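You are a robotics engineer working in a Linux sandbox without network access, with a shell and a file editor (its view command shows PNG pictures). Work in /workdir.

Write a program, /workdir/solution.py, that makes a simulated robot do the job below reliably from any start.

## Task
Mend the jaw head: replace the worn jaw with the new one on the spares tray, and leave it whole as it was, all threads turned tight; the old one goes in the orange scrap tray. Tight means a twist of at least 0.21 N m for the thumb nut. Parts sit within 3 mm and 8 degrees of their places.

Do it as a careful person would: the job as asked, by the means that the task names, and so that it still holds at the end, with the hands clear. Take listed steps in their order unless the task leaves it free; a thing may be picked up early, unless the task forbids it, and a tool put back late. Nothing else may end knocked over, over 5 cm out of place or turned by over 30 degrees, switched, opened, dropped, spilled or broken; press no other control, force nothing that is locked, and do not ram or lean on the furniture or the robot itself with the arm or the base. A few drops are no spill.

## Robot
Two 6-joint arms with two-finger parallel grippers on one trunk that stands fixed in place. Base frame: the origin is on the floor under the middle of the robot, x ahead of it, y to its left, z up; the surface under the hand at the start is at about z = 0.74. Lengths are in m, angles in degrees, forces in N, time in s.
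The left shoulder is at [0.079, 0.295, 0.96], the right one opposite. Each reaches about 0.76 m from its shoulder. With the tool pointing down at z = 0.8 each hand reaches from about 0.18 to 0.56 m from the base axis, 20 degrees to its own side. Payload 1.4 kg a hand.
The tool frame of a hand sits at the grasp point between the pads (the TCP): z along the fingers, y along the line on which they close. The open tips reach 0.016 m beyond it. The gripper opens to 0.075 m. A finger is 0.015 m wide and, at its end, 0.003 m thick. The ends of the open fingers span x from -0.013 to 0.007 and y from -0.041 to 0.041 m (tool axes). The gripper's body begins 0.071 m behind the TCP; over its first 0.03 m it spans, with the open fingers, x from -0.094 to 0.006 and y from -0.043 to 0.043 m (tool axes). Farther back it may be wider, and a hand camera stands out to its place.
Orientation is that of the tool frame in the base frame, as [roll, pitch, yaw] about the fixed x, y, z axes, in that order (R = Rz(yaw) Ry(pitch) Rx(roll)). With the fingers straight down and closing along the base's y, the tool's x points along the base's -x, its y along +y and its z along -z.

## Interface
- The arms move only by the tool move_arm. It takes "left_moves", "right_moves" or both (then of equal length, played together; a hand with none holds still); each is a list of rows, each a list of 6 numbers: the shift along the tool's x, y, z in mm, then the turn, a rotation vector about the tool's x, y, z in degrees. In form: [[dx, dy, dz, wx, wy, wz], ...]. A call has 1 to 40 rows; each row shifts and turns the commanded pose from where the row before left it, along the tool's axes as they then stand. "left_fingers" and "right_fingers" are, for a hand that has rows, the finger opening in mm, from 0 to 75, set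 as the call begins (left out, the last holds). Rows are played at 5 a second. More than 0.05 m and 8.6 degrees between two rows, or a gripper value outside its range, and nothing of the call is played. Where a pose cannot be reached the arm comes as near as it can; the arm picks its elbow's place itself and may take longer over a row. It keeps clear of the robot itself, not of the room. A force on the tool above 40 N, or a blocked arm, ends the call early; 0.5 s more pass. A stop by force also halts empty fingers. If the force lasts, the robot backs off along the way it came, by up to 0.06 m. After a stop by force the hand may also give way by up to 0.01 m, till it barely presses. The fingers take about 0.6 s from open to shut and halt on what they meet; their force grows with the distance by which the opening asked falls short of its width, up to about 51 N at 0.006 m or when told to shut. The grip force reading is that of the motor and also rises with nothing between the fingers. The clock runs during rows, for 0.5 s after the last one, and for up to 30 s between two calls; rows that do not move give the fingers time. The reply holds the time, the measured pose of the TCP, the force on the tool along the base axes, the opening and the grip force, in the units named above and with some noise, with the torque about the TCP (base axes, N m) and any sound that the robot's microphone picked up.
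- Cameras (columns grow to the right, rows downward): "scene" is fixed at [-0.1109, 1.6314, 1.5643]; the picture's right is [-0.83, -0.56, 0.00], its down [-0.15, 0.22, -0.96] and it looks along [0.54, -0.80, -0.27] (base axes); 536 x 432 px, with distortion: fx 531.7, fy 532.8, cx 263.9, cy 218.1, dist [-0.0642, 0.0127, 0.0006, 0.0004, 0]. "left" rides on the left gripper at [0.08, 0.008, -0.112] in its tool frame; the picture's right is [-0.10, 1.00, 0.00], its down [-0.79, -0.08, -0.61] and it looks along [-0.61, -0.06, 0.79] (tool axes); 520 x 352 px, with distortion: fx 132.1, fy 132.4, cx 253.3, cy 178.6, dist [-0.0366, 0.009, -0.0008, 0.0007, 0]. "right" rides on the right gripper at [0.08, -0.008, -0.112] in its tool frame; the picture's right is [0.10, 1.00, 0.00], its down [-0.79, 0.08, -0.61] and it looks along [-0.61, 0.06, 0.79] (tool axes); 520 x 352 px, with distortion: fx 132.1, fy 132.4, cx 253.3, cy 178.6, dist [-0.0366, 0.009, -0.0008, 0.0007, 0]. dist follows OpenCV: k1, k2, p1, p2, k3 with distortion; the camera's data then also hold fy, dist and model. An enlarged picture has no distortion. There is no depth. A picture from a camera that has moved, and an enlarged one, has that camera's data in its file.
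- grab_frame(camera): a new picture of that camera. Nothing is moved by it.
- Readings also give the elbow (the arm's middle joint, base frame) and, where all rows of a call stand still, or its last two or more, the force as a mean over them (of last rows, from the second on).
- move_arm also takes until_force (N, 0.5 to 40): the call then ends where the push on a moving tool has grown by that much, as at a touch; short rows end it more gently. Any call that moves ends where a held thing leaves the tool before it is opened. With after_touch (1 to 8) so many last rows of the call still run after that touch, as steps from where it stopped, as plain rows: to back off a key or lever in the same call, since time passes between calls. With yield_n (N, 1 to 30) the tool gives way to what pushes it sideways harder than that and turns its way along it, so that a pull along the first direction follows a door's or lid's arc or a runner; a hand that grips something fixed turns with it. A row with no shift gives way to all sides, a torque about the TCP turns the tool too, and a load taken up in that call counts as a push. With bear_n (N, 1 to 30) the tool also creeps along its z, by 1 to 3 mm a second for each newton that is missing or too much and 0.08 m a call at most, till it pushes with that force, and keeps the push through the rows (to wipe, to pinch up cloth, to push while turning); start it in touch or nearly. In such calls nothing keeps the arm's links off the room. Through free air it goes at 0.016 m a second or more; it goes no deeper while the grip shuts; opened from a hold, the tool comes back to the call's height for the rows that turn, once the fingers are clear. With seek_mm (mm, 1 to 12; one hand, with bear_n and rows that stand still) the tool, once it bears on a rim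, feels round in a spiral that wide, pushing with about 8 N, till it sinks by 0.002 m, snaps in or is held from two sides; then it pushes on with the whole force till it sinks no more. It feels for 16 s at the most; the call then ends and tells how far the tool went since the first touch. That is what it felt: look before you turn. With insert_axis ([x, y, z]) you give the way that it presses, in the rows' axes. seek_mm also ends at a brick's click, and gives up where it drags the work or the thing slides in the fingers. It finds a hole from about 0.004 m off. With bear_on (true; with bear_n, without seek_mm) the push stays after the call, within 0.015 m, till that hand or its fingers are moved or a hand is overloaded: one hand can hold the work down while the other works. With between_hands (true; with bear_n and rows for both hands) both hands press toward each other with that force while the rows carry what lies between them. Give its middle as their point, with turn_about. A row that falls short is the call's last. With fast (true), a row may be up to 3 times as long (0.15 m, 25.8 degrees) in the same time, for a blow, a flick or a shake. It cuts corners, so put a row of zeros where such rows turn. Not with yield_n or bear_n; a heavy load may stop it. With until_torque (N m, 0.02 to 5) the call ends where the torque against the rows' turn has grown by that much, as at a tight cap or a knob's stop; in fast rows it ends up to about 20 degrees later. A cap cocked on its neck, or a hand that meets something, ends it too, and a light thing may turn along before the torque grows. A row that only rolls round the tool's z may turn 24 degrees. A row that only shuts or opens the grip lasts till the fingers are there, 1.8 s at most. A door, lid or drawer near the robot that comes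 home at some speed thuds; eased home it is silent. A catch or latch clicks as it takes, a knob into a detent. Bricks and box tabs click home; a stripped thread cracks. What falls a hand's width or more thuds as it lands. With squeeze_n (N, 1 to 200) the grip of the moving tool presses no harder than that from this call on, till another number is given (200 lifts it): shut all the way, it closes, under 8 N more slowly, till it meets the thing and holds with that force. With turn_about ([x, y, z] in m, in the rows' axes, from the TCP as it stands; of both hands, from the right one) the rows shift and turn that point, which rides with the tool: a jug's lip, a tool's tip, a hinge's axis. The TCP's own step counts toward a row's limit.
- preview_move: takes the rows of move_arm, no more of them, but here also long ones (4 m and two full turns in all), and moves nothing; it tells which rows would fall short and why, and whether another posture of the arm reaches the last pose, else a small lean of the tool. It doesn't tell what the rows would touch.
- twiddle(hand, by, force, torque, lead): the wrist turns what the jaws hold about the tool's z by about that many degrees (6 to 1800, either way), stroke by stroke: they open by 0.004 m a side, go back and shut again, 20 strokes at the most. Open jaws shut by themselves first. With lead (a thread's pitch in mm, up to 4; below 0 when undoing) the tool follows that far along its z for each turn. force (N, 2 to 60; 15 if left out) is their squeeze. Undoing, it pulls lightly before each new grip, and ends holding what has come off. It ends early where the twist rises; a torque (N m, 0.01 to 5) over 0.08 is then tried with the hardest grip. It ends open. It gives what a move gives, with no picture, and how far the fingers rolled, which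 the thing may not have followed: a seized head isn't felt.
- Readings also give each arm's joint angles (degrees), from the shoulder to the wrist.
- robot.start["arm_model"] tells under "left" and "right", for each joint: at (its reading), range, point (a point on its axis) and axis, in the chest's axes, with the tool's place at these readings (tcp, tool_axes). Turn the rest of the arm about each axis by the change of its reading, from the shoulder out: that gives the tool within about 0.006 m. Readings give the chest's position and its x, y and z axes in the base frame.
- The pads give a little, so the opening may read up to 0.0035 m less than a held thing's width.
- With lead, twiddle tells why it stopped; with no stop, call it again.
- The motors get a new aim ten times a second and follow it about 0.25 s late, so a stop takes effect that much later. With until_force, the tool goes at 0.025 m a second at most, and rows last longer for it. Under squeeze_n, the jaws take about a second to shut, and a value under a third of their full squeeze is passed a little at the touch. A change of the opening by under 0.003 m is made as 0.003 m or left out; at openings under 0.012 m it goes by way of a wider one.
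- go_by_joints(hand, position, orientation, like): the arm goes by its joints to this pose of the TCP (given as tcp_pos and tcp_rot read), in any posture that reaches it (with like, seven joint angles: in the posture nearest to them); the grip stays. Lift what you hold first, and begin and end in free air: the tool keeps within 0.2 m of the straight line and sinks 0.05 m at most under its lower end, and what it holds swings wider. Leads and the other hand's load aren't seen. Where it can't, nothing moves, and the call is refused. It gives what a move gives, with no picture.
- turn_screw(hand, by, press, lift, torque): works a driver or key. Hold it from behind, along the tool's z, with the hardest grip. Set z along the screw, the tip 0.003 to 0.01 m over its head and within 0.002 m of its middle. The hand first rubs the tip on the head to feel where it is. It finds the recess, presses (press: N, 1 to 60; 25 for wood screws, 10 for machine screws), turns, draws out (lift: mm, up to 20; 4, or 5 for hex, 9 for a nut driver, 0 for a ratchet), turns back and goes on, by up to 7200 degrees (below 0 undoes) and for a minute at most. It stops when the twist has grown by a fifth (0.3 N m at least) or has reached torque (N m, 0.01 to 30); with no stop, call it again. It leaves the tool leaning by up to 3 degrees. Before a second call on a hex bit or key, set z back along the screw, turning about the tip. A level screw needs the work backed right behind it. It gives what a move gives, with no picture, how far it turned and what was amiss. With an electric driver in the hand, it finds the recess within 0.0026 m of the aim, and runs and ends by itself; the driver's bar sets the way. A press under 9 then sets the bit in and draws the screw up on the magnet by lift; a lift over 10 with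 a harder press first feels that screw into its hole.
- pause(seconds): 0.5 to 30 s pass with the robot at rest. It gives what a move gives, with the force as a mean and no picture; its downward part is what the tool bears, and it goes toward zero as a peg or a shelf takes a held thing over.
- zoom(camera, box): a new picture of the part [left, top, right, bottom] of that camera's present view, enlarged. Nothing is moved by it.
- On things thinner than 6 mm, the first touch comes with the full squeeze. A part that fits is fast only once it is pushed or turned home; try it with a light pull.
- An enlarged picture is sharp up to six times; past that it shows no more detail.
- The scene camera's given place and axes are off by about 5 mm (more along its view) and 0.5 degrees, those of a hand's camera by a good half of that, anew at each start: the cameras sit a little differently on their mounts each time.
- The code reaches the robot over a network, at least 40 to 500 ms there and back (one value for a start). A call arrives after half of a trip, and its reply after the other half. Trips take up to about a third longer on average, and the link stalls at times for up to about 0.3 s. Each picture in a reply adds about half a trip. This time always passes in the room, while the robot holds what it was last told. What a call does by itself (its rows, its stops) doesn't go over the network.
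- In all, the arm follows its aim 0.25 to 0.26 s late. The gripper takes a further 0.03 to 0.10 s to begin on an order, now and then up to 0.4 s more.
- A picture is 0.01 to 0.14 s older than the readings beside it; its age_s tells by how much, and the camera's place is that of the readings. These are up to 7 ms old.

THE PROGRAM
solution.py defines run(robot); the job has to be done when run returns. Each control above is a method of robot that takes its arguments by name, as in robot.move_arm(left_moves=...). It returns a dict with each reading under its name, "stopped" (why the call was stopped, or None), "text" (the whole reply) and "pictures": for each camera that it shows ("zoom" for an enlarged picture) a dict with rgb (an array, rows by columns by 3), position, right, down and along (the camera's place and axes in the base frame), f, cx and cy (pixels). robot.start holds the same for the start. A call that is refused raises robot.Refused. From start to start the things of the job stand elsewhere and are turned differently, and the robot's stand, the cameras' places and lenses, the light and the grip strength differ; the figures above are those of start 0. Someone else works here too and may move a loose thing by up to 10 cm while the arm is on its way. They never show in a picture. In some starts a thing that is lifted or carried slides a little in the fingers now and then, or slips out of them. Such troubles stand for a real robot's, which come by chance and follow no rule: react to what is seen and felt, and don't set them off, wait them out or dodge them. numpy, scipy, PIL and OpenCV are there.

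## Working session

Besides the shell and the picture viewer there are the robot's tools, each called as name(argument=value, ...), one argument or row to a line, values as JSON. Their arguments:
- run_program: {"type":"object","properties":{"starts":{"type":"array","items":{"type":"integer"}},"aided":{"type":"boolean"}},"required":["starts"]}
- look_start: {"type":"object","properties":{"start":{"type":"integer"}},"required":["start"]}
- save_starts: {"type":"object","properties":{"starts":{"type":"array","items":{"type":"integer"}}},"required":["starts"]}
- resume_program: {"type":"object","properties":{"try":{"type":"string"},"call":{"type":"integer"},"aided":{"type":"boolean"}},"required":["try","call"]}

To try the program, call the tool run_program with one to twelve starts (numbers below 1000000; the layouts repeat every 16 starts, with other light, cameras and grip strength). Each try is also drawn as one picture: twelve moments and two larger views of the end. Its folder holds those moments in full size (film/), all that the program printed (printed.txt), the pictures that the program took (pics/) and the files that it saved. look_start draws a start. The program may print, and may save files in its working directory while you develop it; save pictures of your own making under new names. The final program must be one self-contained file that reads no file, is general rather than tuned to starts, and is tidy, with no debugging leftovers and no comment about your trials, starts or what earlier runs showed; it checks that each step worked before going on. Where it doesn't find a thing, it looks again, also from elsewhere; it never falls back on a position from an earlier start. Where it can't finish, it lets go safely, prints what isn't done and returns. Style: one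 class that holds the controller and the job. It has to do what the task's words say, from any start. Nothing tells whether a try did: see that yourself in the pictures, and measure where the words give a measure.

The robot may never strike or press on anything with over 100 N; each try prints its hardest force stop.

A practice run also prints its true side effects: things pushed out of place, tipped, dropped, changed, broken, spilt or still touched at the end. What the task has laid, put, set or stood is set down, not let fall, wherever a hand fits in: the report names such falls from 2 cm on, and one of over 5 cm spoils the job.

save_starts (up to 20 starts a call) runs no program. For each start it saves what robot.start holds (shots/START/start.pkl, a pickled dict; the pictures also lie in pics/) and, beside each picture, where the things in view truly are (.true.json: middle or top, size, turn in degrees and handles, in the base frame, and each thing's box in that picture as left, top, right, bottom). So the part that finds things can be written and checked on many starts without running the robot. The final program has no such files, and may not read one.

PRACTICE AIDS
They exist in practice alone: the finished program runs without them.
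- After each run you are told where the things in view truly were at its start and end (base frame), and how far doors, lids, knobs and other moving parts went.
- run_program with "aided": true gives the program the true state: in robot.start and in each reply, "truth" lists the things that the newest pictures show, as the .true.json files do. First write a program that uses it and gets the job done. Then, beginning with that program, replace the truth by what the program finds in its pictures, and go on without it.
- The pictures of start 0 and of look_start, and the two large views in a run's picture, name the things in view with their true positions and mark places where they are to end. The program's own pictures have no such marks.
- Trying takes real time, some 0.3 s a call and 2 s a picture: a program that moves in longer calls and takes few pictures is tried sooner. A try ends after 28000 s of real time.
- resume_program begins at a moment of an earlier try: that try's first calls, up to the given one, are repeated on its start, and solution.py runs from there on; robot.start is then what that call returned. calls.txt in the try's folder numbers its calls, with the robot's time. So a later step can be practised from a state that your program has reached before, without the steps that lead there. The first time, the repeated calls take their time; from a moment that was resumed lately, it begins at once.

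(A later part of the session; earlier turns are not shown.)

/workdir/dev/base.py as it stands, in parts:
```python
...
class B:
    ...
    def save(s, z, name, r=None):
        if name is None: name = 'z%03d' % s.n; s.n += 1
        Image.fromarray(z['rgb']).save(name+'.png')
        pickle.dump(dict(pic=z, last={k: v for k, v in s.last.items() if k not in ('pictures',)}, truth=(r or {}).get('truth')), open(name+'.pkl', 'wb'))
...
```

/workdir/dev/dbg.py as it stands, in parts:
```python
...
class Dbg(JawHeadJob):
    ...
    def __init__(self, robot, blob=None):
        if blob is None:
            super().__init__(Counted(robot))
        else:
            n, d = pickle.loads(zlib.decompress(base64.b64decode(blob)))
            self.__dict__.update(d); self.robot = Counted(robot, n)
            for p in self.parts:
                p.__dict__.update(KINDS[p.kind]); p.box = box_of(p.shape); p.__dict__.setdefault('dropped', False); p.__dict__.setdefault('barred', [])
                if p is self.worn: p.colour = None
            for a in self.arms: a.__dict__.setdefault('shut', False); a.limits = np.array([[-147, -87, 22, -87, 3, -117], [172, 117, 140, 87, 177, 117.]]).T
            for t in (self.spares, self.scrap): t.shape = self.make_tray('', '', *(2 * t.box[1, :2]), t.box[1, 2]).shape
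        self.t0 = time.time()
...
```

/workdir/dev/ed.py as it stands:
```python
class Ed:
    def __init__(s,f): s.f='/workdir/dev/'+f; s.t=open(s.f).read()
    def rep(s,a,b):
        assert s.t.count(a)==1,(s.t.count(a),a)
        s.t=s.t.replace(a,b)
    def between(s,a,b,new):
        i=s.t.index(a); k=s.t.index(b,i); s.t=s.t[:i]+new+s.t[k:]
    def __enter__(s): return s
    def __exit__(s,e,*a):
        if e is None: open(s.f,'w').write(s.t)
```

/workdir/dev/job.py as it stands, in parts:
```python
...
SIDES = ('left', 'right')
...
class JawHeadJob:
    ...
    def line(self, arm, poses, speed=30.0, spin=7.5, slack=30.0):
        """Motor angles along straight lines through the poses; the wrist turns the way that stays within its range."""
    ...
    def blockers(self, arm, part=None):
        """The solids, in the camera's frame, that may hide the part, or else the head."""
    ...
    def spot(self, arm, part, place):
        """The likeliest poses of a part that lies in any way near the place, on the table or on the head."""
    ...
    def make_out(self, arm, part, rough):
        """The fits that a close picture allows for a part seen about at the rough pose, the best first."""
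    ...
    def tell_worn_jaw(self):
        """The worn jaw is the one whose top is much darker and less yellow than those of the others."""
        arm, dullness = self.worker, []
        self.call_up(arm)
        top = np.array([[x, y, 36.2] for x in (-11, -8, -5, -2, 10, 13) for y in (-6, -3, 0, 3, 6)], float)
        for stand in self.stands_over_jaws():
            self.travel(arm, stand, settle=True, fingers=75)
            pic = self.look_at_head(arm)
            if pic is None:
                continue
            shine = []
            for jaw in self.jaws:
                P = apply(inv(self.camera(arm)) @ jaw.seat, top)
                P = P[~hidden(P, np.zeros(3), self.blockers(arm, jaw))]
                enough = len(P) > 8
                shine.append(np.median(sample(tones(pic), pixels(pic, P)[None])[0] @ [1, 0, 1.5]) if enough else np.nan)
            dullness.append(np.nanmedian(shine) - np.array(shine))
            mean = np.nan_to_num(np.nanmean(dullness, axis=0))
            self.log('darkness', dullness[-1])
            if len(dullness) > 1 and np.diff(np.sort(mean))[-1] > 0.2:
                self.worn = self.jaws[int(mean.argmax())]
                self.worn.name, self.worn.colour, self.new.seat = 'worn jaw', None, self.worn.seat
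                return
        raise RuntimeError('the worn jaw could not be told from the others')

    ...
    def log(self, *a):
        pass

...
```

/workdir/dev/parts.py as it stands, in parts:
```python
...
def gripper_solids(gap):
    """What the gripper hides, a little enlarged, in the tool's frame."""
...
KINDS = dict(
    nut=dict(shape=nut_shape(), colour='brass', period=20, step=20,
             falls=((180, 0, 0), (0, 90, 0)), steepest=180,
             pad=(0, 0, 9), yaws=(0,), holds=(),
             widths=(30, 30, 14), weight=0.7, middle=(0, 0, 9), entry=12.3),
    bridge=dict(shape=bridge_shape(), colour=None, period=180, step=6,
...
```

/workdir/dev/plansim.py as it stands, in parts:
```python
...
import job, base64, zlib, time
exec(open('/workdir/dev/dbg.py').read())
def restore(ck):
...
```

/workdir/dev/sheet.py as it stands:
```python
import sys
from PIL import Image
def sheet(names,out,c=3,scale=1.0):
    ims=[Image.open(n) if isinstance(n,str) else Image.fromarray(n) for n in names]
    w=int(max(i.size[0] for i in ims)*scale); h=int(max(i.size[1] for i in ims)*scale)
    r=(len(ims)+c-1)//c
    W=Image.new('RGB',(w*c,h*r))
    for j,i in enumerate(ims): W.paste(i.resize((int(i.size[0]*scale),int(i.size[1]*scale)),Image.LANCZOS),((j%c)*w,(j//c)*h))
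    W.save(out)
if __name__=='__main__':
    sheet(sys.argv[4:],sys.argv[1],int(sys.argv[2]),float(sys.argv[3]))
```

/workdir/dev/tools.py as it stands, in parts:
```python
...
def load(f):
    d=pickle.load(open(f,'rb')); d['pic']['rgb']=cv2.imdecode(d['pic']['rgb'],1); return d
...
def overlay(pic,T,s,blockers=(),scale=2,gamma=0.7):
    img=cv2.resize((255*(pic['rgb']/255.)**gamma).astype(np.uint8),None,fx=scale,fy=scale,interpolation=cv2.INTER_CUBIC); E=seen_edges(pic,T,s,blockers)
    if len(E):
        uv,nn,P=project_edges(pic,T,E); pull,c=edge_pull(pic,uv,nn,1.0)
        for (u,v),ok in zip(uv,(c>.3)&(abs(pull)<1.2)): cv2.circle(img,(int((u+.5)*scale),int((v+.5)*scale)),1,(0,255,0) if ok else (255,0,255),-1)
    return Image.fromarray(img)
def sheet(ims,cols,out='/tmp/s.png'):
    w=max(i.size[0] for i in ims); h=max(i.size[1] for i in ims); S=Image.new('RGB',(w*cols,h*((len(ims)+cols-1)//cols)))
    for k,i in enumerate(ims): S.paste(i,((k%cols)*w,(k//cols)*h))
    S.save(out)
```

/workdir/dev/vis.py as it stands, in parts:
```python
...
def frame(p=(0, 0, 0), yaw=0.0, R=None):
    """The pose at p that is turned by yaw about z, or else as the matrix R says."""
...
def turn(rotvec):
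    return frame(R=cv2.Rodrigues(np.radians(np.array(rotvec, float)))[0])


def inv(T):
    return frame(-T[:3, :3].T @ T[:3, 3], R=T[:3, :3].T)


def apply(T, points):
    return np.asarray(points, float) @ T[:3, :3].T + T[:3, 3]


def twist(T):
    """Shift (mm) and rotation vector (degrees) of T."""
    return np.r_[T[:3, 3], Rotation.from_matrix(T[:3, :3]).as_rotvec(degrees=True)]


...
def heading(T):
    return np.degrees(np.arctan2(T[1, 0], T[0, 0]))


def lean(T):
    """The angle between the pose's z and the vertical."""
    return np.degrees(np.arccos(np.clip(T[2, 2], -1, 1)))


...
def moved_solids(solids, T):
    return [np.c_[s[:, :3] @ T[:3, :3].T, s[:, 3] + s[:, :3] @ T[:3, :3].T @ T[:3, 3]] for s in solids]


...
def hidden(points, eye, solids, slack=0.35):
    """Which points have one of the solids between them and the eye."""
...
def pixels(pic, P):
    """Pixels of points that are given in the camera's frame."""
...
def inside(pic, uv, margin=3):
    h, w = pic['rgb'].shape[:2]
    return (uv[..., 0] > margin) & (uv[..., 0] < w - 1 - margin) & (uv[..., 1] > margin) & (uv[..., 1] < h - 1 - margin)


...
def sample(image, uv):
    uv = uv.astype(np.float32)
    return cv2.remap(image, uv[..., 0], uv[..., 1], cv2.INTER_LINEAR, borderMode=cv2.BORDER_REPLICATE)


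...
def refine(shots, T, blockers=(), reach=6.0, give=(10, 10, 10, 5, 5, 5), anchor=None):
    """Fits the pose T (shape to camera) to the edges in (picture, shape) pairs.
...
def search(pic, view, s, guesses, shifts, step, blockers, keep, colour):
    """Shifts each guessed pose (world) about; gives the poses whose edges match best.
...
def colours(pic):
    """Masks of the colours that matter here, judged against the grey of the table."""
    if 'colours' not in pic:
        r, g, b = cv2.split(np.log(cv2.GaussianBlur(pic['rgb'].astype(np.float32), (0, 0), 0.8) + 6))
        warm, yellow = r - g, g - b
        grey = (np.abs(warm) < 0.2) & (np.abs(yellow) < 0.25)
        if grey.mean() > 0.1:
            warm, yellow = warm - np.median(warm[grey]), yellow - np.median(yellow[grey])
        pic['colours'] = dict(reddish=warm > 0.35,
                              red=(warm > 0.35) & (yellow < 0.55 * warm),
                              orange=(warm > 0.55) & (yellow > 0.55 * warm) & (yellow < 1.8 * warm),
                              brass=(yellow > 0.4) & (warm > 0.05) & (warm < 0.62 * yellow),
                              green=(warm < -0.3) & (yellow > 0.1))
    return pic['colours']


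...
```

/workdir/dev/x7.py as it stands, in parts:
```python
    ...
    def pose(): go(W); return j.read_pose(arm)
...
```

```bash
cd /workdir && awk '/STEP 7/{f=1} f&&/worn|confirm|rough|STEP|sits/{print}' runs/035_start2025/log.txt | grep -v "   pic" | cut -c1-210 | head -70; R=runs/035_start2025; ls $R/d*worn*.jpg | wc -l; python3 dev/sheet.py /tmp/a.png 5 0.6 $(ls $R/d*worn*.jpg | head -40)
```

```text
 850.9 STEP 7 take the worn jaw out
 850.9 plan worn jaw right 180.0 36.0 [ 105.   -303.      4.     -0.     -0.   -167.75] True
 889.3 TROUBLE the worn jaw slipped out of the fingers
 902.0 rough 0.93 [ -27.69   31.69   55.35   -0.94   -0.64 -121.01]
 902.0 rough 0.77 [-53.29 -61.36  72.78 -37.23  83.39  35.58]
 902.0 rough 0.75 [  3.36  15.93  91.25   0.45 -89.73  -0.97]
 902.0 rough 0.66 [ 20.19 -23.96  54.5    0.79   0.39 120.79]
 902.0 rough 0.75 [ 73.61 -95.71  93.3   23.48 -87.68  23.5 ]
 902.0 found worn jaw [(0.78, 51, array([-38.,  28.,  72.]), 90)] level [(0.9, 39), (0.61, 61), (0.78, 51), (0.79, 42), (0.83, 29)]
 902.0 found worn jaw [(0.73, 97, array([-35., -42.,  65.]), 0), (0.76, 87, array([-45., -52.,  78.]), 90), (0.84, 67, array([-33., -39.,  66.]), 90), (0.7, 108, array([-13., -16.,  49.]), 20)] level [(0.73, 97
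 902.0 found worn jaw [] level [(0.48, 98), (0.58, 88), (0.59, 66), (0.53, 105), (0.54, 92)]
 902.0 found worn jaw [] level [(0.55, 114), (0.65, 89), (0.64, 101), (0.68, 75), (0.64, 94)]
 956.6 confirm [(0.53, 107), (0.62, 97), (0.53, 78), (0.54, 98)] [-59.94 -67.22  83.71 -39.54  83.36  37.8 ]
 963.9 confirm [(0.52, 105), (0.51, 97), (0.57, 76), (0.64, 102)] [  -7.13  -12.28   33.17   20.23   13.63 -127.75]
 970.9 confirm [(0.4, 85)] [-55.88   6.5   76.49 -87.28  27.54 -27.39]
 977.8 confirm [(0.51, 88)] [-42.94  16.46  70.49 -86.8   27.71 -28.51]
 983.6 rough 0.84 [  99.98   30.5    -2.08    1.35   -0.88 -134.05]
 983.6 rough 0.8 [-6.73 43.9  52.87 -0.36 -0.36 74.21]
 983.6 rough 0.74 [-35.88  22.66  66.32  16.27 119.41 119.54]
 983.6 rough 0.65 [ -29.02   39.5    79.56   -0.02   -0.31 -105.13]
 983.6 found worn jaw [(0.73, 71, array([67., -7., 45.]), 160), (0.75, 56, array([ 43., -54.,  76.]), 123), (0.73, 44, array([68., -7., 48.]), 160)] level [(0.67, 43), (0.82, 50), (0.75, 44), (0.5, 4), (0.59, 1
 983.6 found worn jaw [] level [(0.56, 113), (0.6, 105), (0.54, 87), (0.45, 93), (0.63, 75)]
 983.6 found worn jaw [(0.73, 47, array([-23.,  48.,  58.]), 107), (0.71, 48, array([-23.,  47.,  58.]), 164)] level [(0.68, 96), (0.48, 87), (0.57, 74), (0.64, 90), (0.7, 79)]
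 983.6 found worn jaw [] level [(0.32, 101), (0.46, 117), (0.54, 99), (0.59, 117), (0.58, 120)]
1041.8 confirm [(0.49, 63), (0.23, 94), (0.55, 51)] [ 73.7    8.59  56.41 146.67  81.56 -26.26]
1048.2 confirm [(0.44, 89), (0.39, 90), (0.58, 71)] [  73.18   -3.15   66.08   78.23 -141.36   13.98]
1054.6 confirm [(0.34, 79), (0.38, 72)] [ -25.09   50.24   76.65   90.55 -140.45   16.5 ]
1060.7 confirm [(0.47, 72), (0.34, 62)] [ -25.02   37.94   63.   -100.33  -69.89  -74.51]
1072.2 rough 0.96 [-167.35 -114.     14.7    84.13   59.56  -82.13]
1072.2 rough 0.8 [-86.31 -62.44  64.26 -90.    -0.76  -0.09]
1072.2 rough 0.86 [-70.96 -32.11  36.77 110.42 -29.84 110.36]
1072.2 rough 0.6 [-79.5  -33.97  75.86   0.06   0.14 149.93]
1072.2 found worn jaw [(0.98, 124, array([-173., -131.,   15.]), 90), (0.94, 97, array([-172., -132.,   14.]), 90), (0.76, 105, array([-173., -131.,    8.]), 90), (0.79, 79, array([-173., -131.,    8.]), 91)] l
1084.6 confirm [(0.99, 98), (0.83, 111), (0.86, 81), (0.75, 91)] [-178.59 -146.49   16.92  -53.49   78.13   53.09]
1084.6 STEP 8 put the new jaw in
1203.8 sits [-0.83 -0.39  1.56 -0.09 -0.14 -0.14]
1212.9 sits [-0.07  0.29  0.78  0.15  0.62  0.18]
1212.9 STEP 9 put the cam ring back
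1220.3 sits [ 0.04 -0.05  0.66 -0.18 -0.63 -0.41]
1220.3 sits [ 0.17  0.12  0.59  0.01 -0.45 -0.03]
1220.3 sits [ 0.66 -0.18  0.2  -0.34 -0.66  0.11]
1220.3 sits [ 1.08  0.13  0.5  -0.67 -0.61  0.75]
1294.1 sits [ 0.69 -0.5   0.61  0.07 -0.4   0.31]
1302.7 sits [ 0.71 -0.51  0.34  0.03 -0.06  0.31]
1302.7 STEP 10 put the funnel bridge back
1388.7 sits [ 0.51 -0.33  0.35 -0.24 -3.22 -0.5 ]
1397.3 sits [ 0.08 -0.32 -0.2  -0.26 -0.56 -0.46]
1397.3 STEP 11 screw the right thumb nut on
1739.7 STEP 12 screw the left thumb nut on
2050.7 STEP 13 check that the right thumb nut is still tight
2109.6 STEP 14 see that the worn jaw is in the scrap tray
2117.4 plan worn jaw left 180.0 -70.0 [-153.13  -17.73   17.    -61.86   73.72   61.86] False
2131.1 measure worn jaw 0.9 128 [-1.01  2.54 -0.28  0.25 -0.34 -0.18] at [-181.07 -145.82   17.92  -53.21   77.82   52.88]
2136.6 measure worn jaw 0.92 126 [-0.75  0.76  1.07 -0.05 -0.18 -0.05] at [-181.38 -144.55   18.67  -53.18   77.62   52.95]
2141.6 measure worn jaw 0.93 128 [ 0.3  -0.06  0.28 -0.04 -0.05  0.12] at [-181.22 -144.31   18.37  -53.12   77.63   53.08]
2155.3 measure worn jaw 0.84 95 [-0.21 -0.33  0.34  0.38 -0.35  0.25] at [-156.39  -16.94   41.17  -61.09   73.97   62.16]
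2174.5 rough 0.92 [-149.52  -21.34   14.51  -62.16   76.71   59.01]
2174.5 rough 0.88 [-37.   -47.55  35.09  23.35  87.63 -23.6 ]
2174.5 rough 0.77 [-43.71 -17.47  13.    25.49  87.63 -22.38]
2174.5 rough 0.72 [-49.07 -34.77  17.    23.65  88.13 -22.75]
2174.5 rough 0.77 [-77.3   -7.99  92.6  109.48 -31.71 109.7 ]
2174.5 found worn jaw [(0.86, 119, array([-146.,   -3.,   15.]), 90), (0.8, 106, array([-146.,   -3.,   15.]), 90), (0.79, 100, array([-146.,   -3.,    9.]), 90), (0.73, 102, array([-150.,   -4.,   19.]), 97)] 
2174.5 found worn jaw [(0.72, 104, array([-35., -46.,  51.]), 84), (0.74, 74, array([-11., -59.,  21.]), 76), (0.8, 49, array([-14., -63.,  26.]), 90), (0.71, 68, array([-18., -59.,  28.]), 0)] level [(0.71, 68
2174.5 found worn jaw [(0.7, 77, array([-98.,  -6.,  93.]), 128), (0.72, 58, array([-105.,    0.,  101.]), 141), (0.71, 55, array([-71., -15.,  57.]), 142), (0.72, 49, array([-92.,   9.,  73.]), 107)] level [(0
2174.5 found worn jaw [(0.7, 116, array([-104.,  -23.,   94.]), 57), (0.72, 102, array([-104.,  -23.,   93.]), 123), (0.8, 64, array([-108.,   -7.,   93.]), 141)] level [(0.59, 61), (1.0, 10), (0.93, 15), (0.81
2222.5 confirm [(0.98, 124), (0.96, 97), (0.87, 105), (0.6, 124)] [-149.27  -22.06   13.54  -62.02   73.17   62.7 ]
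2222.5 plan worn jaw left 180.0 -45.0 [-164.06 -163.37    1.78    6.28    3.63 -119.87] False
2231.5 measure worn jaw 0.91 127 [-4.27  3.35  1.82  0.44  0.08 -0.35] at [-152.28  -19.76   17.83  -61.94   73.18   62.08]
2237.1 measure worn jaw 0.9 86 [-0.3   2.14 -0.13  1.52  0.53  0.1 ] at [-154.41  -19.53   18.13  -61.09   74.3    60.8 ]
2244.1 TROUBLE the worn jaw slipped out of the fingers
50
```

View /tmp/a.png

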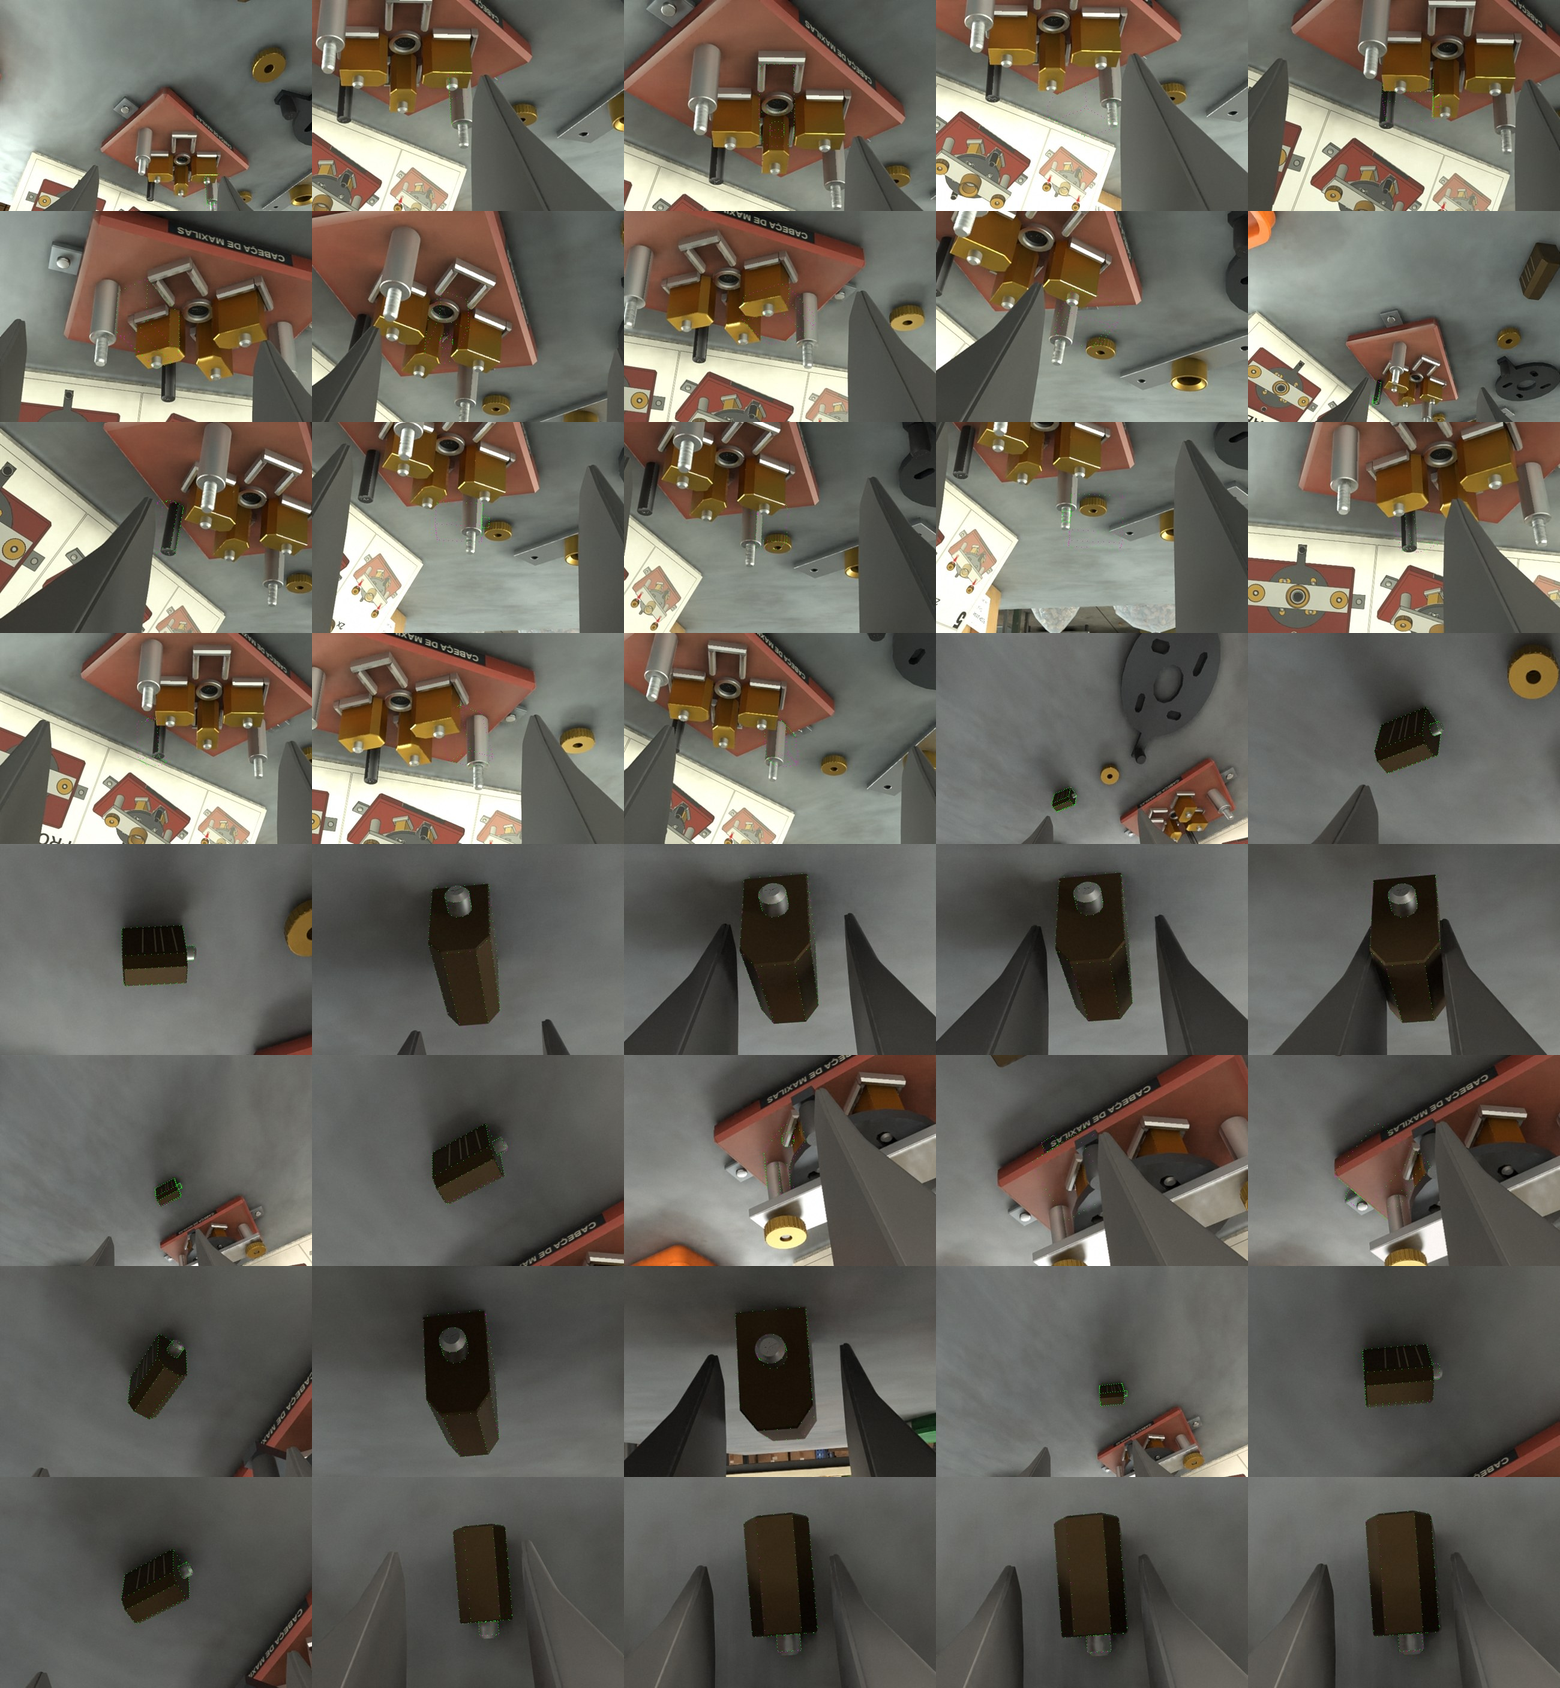

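```bash
cd /workdir && cat > /tmp/col.py <<'E'
import sys,glob,re; sys.path.insert(0,'/workdir/dev')
from tools import *
def feats(pic):
    r,g,b=cv2.split(np.log(cv2.GaussianBlur(pic['rgb'].astype(np.float32),(0,0),0.8)+6))
    warm,yellow=r-g,g-b; grey=(np.abs(warm)<.2)&(np.abs(yellow)<.25)
    if grey.mean()>.1: warm,yellow=warm-np.median(warm[grey]),yellow-np.median(yellow[grey])
    return np.stack([warm,yellow,g-(np.median(g[grey]) if grey.any() else 0),g],-1)
J=KINDS['jaw']['shape']
def mask(pic,T,blockers,s=J):
    body=np.array([[-17,-5.4],[-11.1,-10],[17,-10],[17,10],[-11.1,10],[-17,5.4]],float)
    pts=[]
    for a,b in zip(body,np.roll(body,-1,0)):
        for u in np.linspace(.15,.85,6):
            for z in np.linspace(8,33,8): pts.append([*(a+u*(b-a)),z])
    pts+=[[x,y,36] for x in(-11,-8,-5,-2,10,13) for y in(-6,-3,0,3,6)]
    pts=np.array(pts); pts=pts[~hidden(pts,inv(T)[:3,3],s['solids'])]
    P=apply(T,pts); P=P[~hidden(P,np.zeros(3),list(blockers),-1)]; uv=pixels(pic,P); return uv[inside(pic,uv)]
out={'worn':[],'good':[]}
for r in sorted(glob.glob('runs/0[12345]*')):
    for kind,pat in (('worn','d???_worn_jaw.pkl'),('good','d???_jaw_?.pkl'),('good','d???_new_jaw.pkl')):
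        for f in sorted(glob.glob(r+'/'+pat))[:3]:
            try: d=load(f)
            except Exception as e: continue
            uv=mask(d['pic'],d['T'],d['blockers'])
            if len(uv)<20: continue
            out[kind].append((f,sample(feats(d['pic']),uv[None])[0]))
pickle.dump(out,open('/tmp/col.pkl','wb'))
for k,v in out.items():
    A=np.vstack([x for _,x in v]); print(k,len(v),len(A)); print(np.percentile(A,[2,10,25,50,75,90,98],axis=0).T)
img=np.full((520,1560,3),255,np.uint8)
for k,c in (('good',(230,160,0)),('worn',(60,30,200))):
    A=np.vstack([x for _,x in out[k]]); A=A[np.random.permutation(len(A))[:9000]]
    for w,y,l,g in A:
        for o,(u,v) in enumerate(((w,y),(l/3+.6,y),(l/3+.6,w*2))):
            a,b=int(o*520+100+u*400),int(480-v*250)
            if 0<=b<520 and 0<=a<1560: img[b,a]=c
for o in range(3):
    for t in np.arange(0,1.01,.2): cv2.line(img,(int(o*520+100+t*400),0),(int(o*520+100+t*400),519),(200,200,200))
for t in np.arange(0,1.81,.2): cv2.line(img,(0,int(480-t*250)),(1559,int(480-t*250)),(200,200,200))
Image.fromarray(img).save('/tmp/a.png')
E
python3 /tmp/col.py
```

```text
worn 198 19775
[[ 0.01  0.07  0.17  0.35  0.48  0.61  0.93]
 [-0.    0.08  0.22  0.45  0.55  0.67  0.81]
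 [-2.32 -1.64 -1.44 -1.13 -0.77 -0.43  0.03]
 [ 2.69  3.09  3.59  3.85  4.06  4.44  4.86]]
good 565 104069
[[-0.9  -0.77 -0.56  0.21  0.48  0.6   0.67]
 [ 0.2   0.48  0.69  0.91  1.28  1.52  1.76]
 [-1.27 -1.06 -0.81 -0.38 -0.04  0.18  0.95]
 [ 3.21  3.45  3.73  4.05  4.26  4.53  5.24]]
```

View /tmp/a.png

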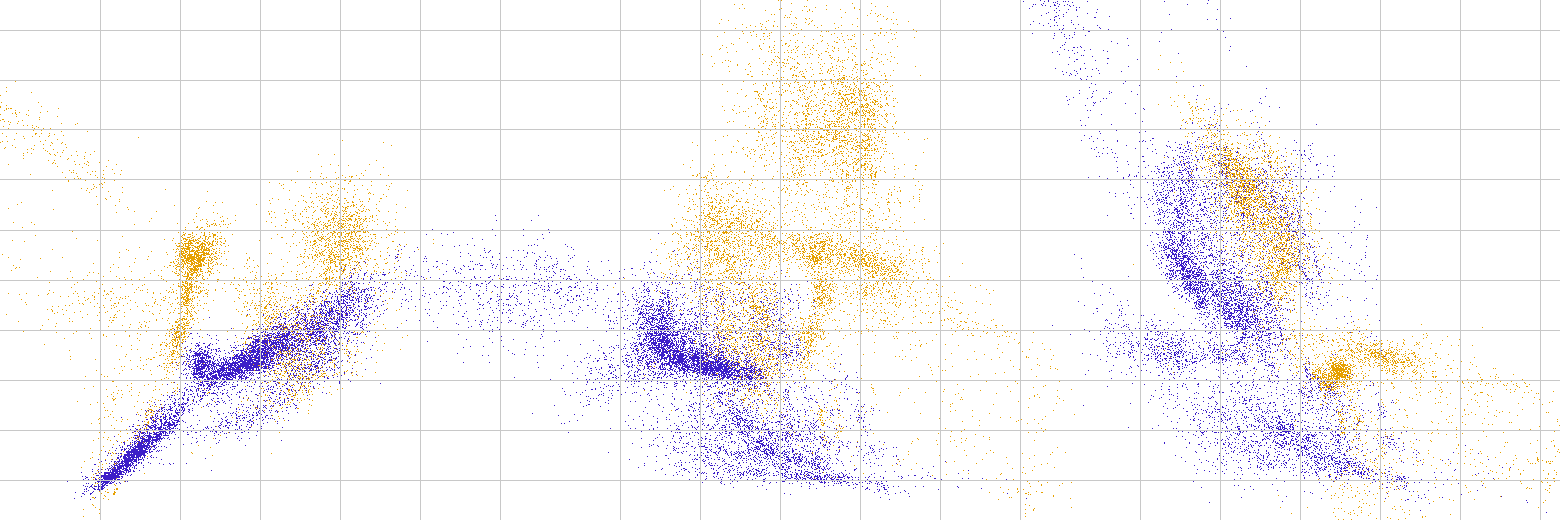

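```bash
cd /workdir && cat > /tmp/m.py <<'E'
import sys,glob,re; sys.path.insert(0,'/workdir/dev')
from tools import *
exec(open('/tmp/col.py').read().split('J=KINDS')[0].split('from tools import *')[1])
def brown(pic):
    w,y,l,g=feats(pic).transpose(2,0,1)
    return (w>0.1)&(y>0.12)&(y<0.75)&(y>0.75*w)&(y<2.6*w)&(l<-0.3)
fs=[f for n in ('069','071','079','081','085','110') for f in glob.glob('runs/035_start2035/d%s*.pkl'%n)]
fs+=sorted(glob.glob('runs/035_start2025/d*found_worn*.pkl'))[8:20:4]
for r in ('2020','2021','2022','2023','2024','2026','2027'):
    L=open('runs/035_start%s/log.txt'%r).read(); n=re.search(r'STEP 7.*?pic (\S+)',L,re.S).group(1); fs.append('runs/035_start%s/%s.pkl'%(r,n))
ims=[]
for f in fs:
    d=load(f); p=d['pic']; m=brown(p); im=p['rgb'].copy(); im[m]=(0.5*im[m]+[0,127,127]).astype(np.uint8)
    ims.append(Image.fromarray(im).resize((390,264)))
sheet(ims,4,'/tmp/a.png')
E
python3 /tmp/m.py
```

```text
(no output)
```

View /tmp/a.png

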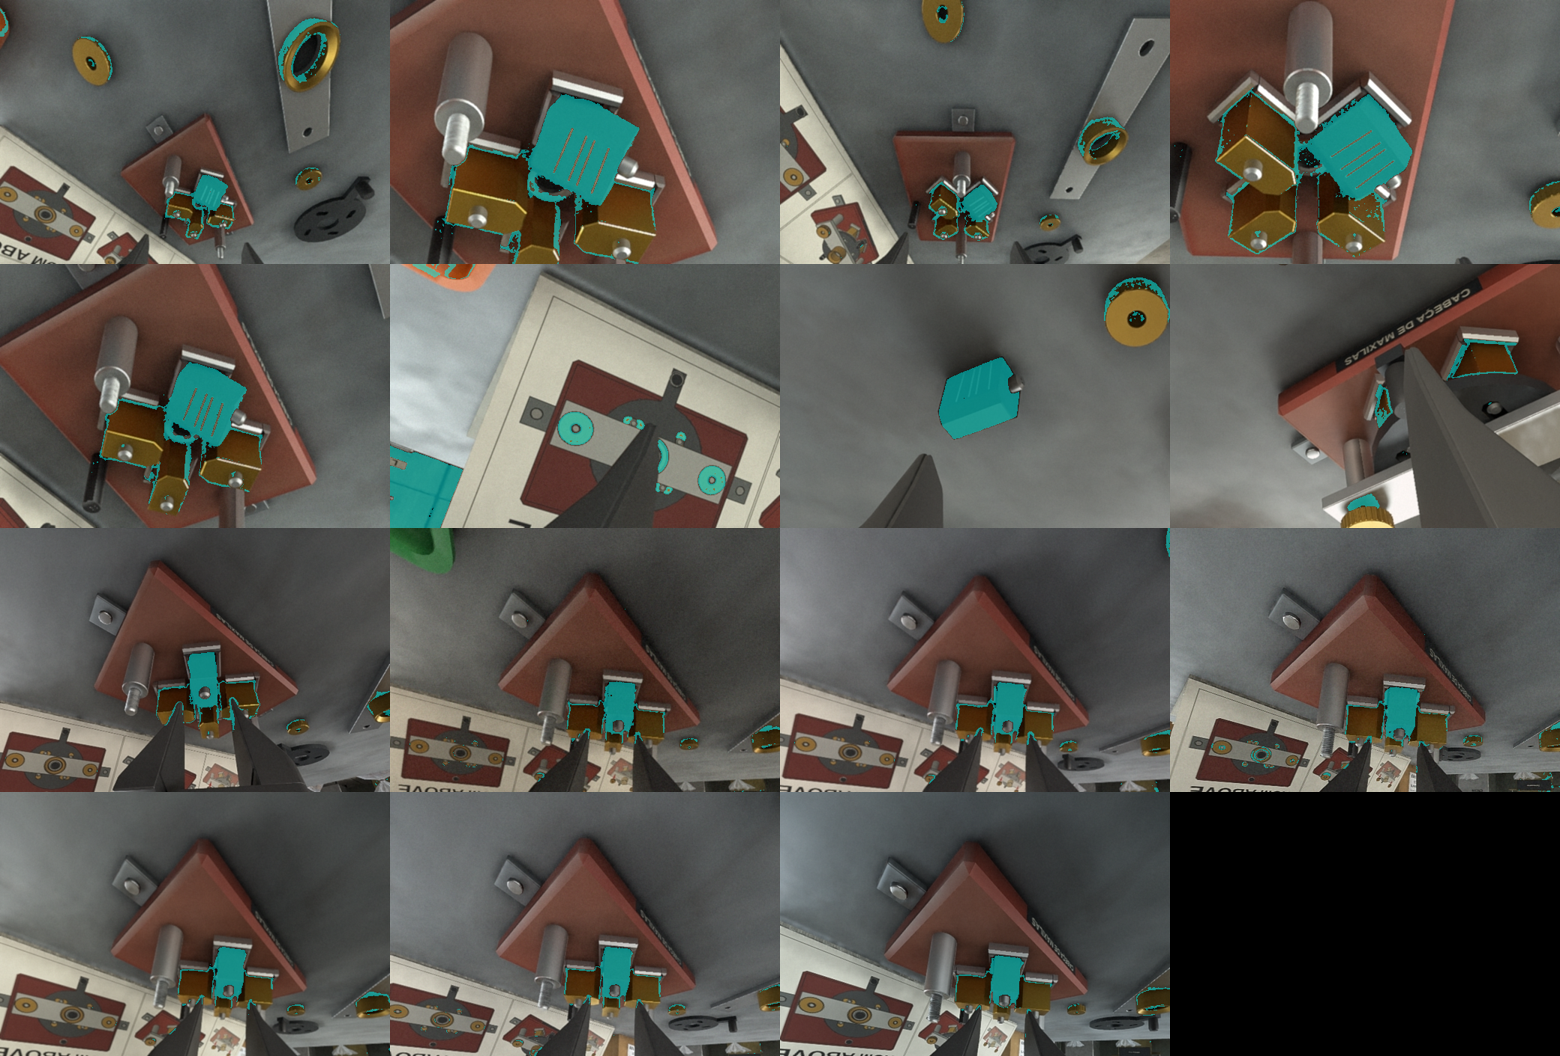

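```bash
cd /workdir && python3 - <<'E'
import sys; sys.path.insert(0,'dev')
from ed import Ed
with Ed('vis.py') as e:
    e.rep("""            warm, yellow = warm - np.median(warm[grey]), yellow - np.median(yellow[grey])
""","""            warm, yellow = warm - np.median(warm[grey]), yellow - np.median(yellow[grey])
        dark = g < np.median(g[grey | (grey.mean() <= 0.1)]) - 0.3
        brown = dark & (warm > 0.1) & (yellow < 0.75) & (yellow > 0.75 * warm + 0.03) & (yellow < 2.6 * warm)
        brown = cv2.morphologyEx(cv2.medianBlur(brown.astype(np.uint8), 5), cv2.MORPH_OPEN, np.ones((7, 7)))
""")
    e.rep("""                              green=(warm < -0.3)""","""                              brown=brown > 0,
                              green=(warm < -0.3)""")
with Ed('job.py') as e:
    e.rep("'worn jaw', None, self.worn.seat","'worn jaw', 'brown', self.worn.seat")
with Ed('dbg.py') as e:
    e.rep("p.colour = None","p.colour = 'brown'")
E
cat > dev/offl.py <<'E'
"""offline harness: a job restored from a checkpoint that looks through one saved picture"""
import sys,glob,re,time; sys.path.insert(0,'/workdir/dev')
from tools import *
exec(open('/workdir/dev/dbg.py').read())
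class Off(Dbg):
    quiet=True
    def __init__(s,ck): super().__init__(None,open(ck).read().split()[1])
    def use(s,f,side=None):
        s.d=load(glob.glob(f)[0]); s.arm=s.active if side is None else s.arms[SIDES.index(side)]; return s.d
    def camera(s,arm): return s.d['cams'][arm.side]
    def close_up(s,*a): return s.d['pic']
    def snap(s,*a): return s.d['pic']
    def hand_in_view(s,arm): return moved_solids(gripper_solids(74.9),s.d['mounts'][arm.side])
    def show(s,*a): pass
    def log(s,*a):
        if not s.quiet: print(*a)
E
cat > /tmp/t.py <<'E'
import sys; sys.path.insert(0,'/workdir/dev')
from offl import *
R='runs/035_start2035/'; j=Off(R+'ck_7t1.txt'); j.quiet=False; w=j.worn; ims=[]
for a,b in (('069','071'),('079','081'),('089','085')):
    j.use(R+'d%s*.pkl'%a); t=time.time(); rough=j.spot(j.arm,w,w.pose[:3,3]*[1,1,0]); print('spot',time.time()-t,[apply(r,w.middle).round() for r in rough])
    ims.append(overlay(j.d['pic'],inv(j.camera(j.arm))@rough[0],w.shape,j.blockers(j.arm,w),1))
    j.use(R+'d%s*.pkl'%b); t=time.time(); fits=j.make_out(j.arm,w,rough[0]); print('make',time.time()-t)
    for f in (fits*2)[:2]: ims.append(overlay(j.d['pic'],inv(j.camera(j.arm))@f[0],w.shape,j.blockers(j.arm,w),1)); print(apply(f[0],[0,0,21.5]),twist(f[0]),f[1:])
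sheet(ims,3,'/tmp/a.png')
E
python3 /tmp/t.py
```

```text
rough 0.86 [-21.28 -14.23   5.92 -85.27  34.74 -34.57]
rough 0.66 [ -52.81  -70.97   74.65 -100.81  -40.79  -99.67]
spot 9.951502323150635 [array([-9., -1.,  6.]), array([-40., -58.,  75.])]
found worn jaw [(0.76, 110, array([-23., -14.,  31.]), 55), (0.83, 80, array([-23., -14.,  31.]), 125), (0.75, 94, array([-22., -16.,  34.]), 110), (0.74, 83, array([-25., -24.,  42.]), 143)] level [(0.66, 62), (0.64, 42), (0.69, 39), (0.51, 41), (0.74, 27)]
make 9.992417573928833
[-20.78 -12.59  33.22] [-36.28 -20.95  20.88 -27.59  47.57  -3.27] (0.76, 110)
[-25.85 -15.33  29.22] [-10.37  -6.95  41.56 139.66  -4.17 -62.89] (0.83, 80)
rough 0.89 [ -7.04 -67.44  69.24 -83.28 -34.24  33.69]
rough 0.77 [-29.02 -69.62  89.87 -35.55  84.56  33.46]
spot 9.840501546859741 [array([-19., -54.,  70.]), array([-16., -57.,  90.])]
found worn jaw [(0.79, 101, array([-20., -22.,  35.]), 65), (0.76, 104, array([-21., -23.,  37.]), 64), (0.79, 85, array([-21., -23.,  36.]), 115), (0.85, 65, array([-21.,  -7.,  24.]), 143)] level [(0.59, 114), (0.66, 90), (0.63, 83), (0.72, 95), (0.71, 75)]
make 10.228933334350586
[-17.7  -20.29  36.23] [ -34.13  -30.62   26.98  -81.66  -37.36 -141.05] (0.7916831683168316, 101)
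[-18.66 -21.09  39.02] [-34.81 -31.67  29.57 -24.15  59.58  19.94] (0.7580769230769231, 104)
rough 0.95 [   1.16    1.78   17.86 -100.34  -39.9  -103.04]
rough 0.83 [-43.76 -81.91  90.65 -33.53 -84.7  -37.16]
rough 0.82 [-21.41  -3.42  10.95  53.11  91.87  89.39]
rough 0.75 [-54.39   7.31  39.33 100.93 -42.98  99.92]
spot 8.198335886001587 [array([14., 14., 18.]), array([-56., -69.,  91.]), array([-6.,  5., 11.]), array([-42.,  -6.,  39.])]
found worn jaw [(0.78, 125, array([-14., -19.,  58.]), 25), (0.81, 97, array([-14., -20.,  59.]), 163), (0.75, 118, array([-10., -11.,  45.]), 19), (0.78, 92, array([-12., -16.,  56.]), 155)] level [(0.77, 61), (0.83, 18), (0.77, 31), (0.88, 48), (0.8, 40)]
make 10.89138913154602
[-14.35 -19.96  61.34] [-11.98 -11.24  41.83  22.44 -11.07  21.77] (0.7759999999999999, 125)
[-13.95 -19.14  55.43] [ -14.87  -25.52   75.94 -161.46  -23.12   -7.06] (0.805360824742268, 97)
```

View /tmp/a.png

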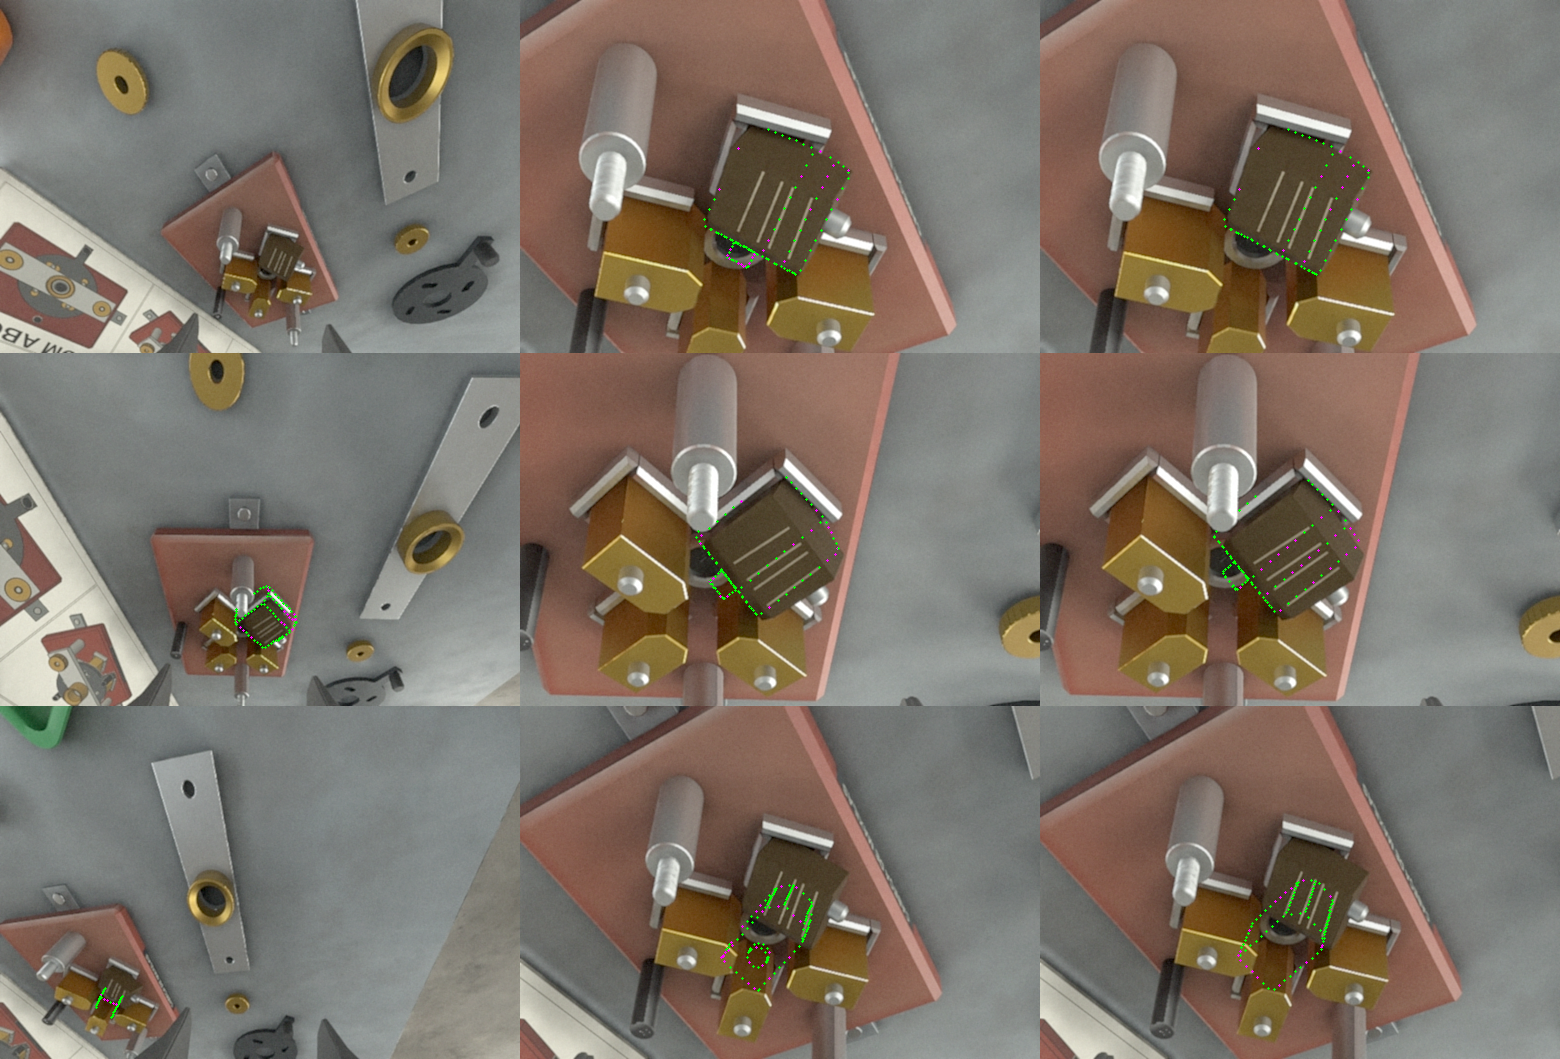

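```bash
cd /workdir && cat > /tmp/t2.py <<'E'
import sys; sys.path.insert(0,'/workdir/dev')
from offl import *
R='runs/035_start2035/'; j=Off(R+'ck_7t1.txt'); w=j.worn; ims=[]
res=[]
for b in ('071','081','085'):
    j.use(R+'d%s*.pkl'%b); pic=j.d['pic']; view=inv(j.camera(j.arm)); bl=j.blockers(j.arm,w); best=[]
    for ln in (67,113):
      for az in (90,105,120,135,150):
        for sp in range(0,360,15):
            Rm=frame(yaw=az)@turn([0,ln,0])@frame(yaw=sp)
            T=frame([-26,-15,37])@Rm@frame([0,0,-21.5])
            if abs(T[2,1])<0.7: continue
            f=refine([(pic,w.shape)],view@T,bl,12,np.full(6,10)); best.append((inv(view)@f[0],*f[1:]))
    best.sort(key=merit,reverse=True)
    for f in best[:3]:
        print(b,apply(f[0],[0,0,21.5]),round(lean(f[0])),heading(f[0]).round(),f[1:]); ims.append(overlay(pic,view@f[0],w.shape,bl,1))
    res.append(best[0][0])
pickle.dump(res,open('/tmp/true35.pkl','wb'))
sheet(ims,3,'/tmp/a.png')
E
python3 /tmp/t2.py
```

```text
071 [-25.34 -13.64  35.39] 67 -137.0 (0.8303571428571429, 112)
071 [-25.16 -13.93  35.79] 70 -135.0 (0.8214285714285714, 112)
071 [-25.01 -13.89  35.81] 70 -134.0 (0.8141592920353983, 113)
081 [-24.98 -17.97  39.93] 64 -135.0 (0.8351648351648352, 91)
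081 [-25.06 -17.38  39.27] 59 -132.0 (0.797752808988764, 89)
081 [-24.42 -23.87  46.29] 60 -118.0 (0.7976190476190477, 84)
085 [-23.78 -14.83  36.46] 73 -137.0 (0.8482142857142857, 112)
085 [-23.81 -13.11  35.45] 67 -134.0 (0.839622641509434, 106)
085 [-23.68 -12.79  35.02] 67 -134.0 (0.839622641509434, 106)
```

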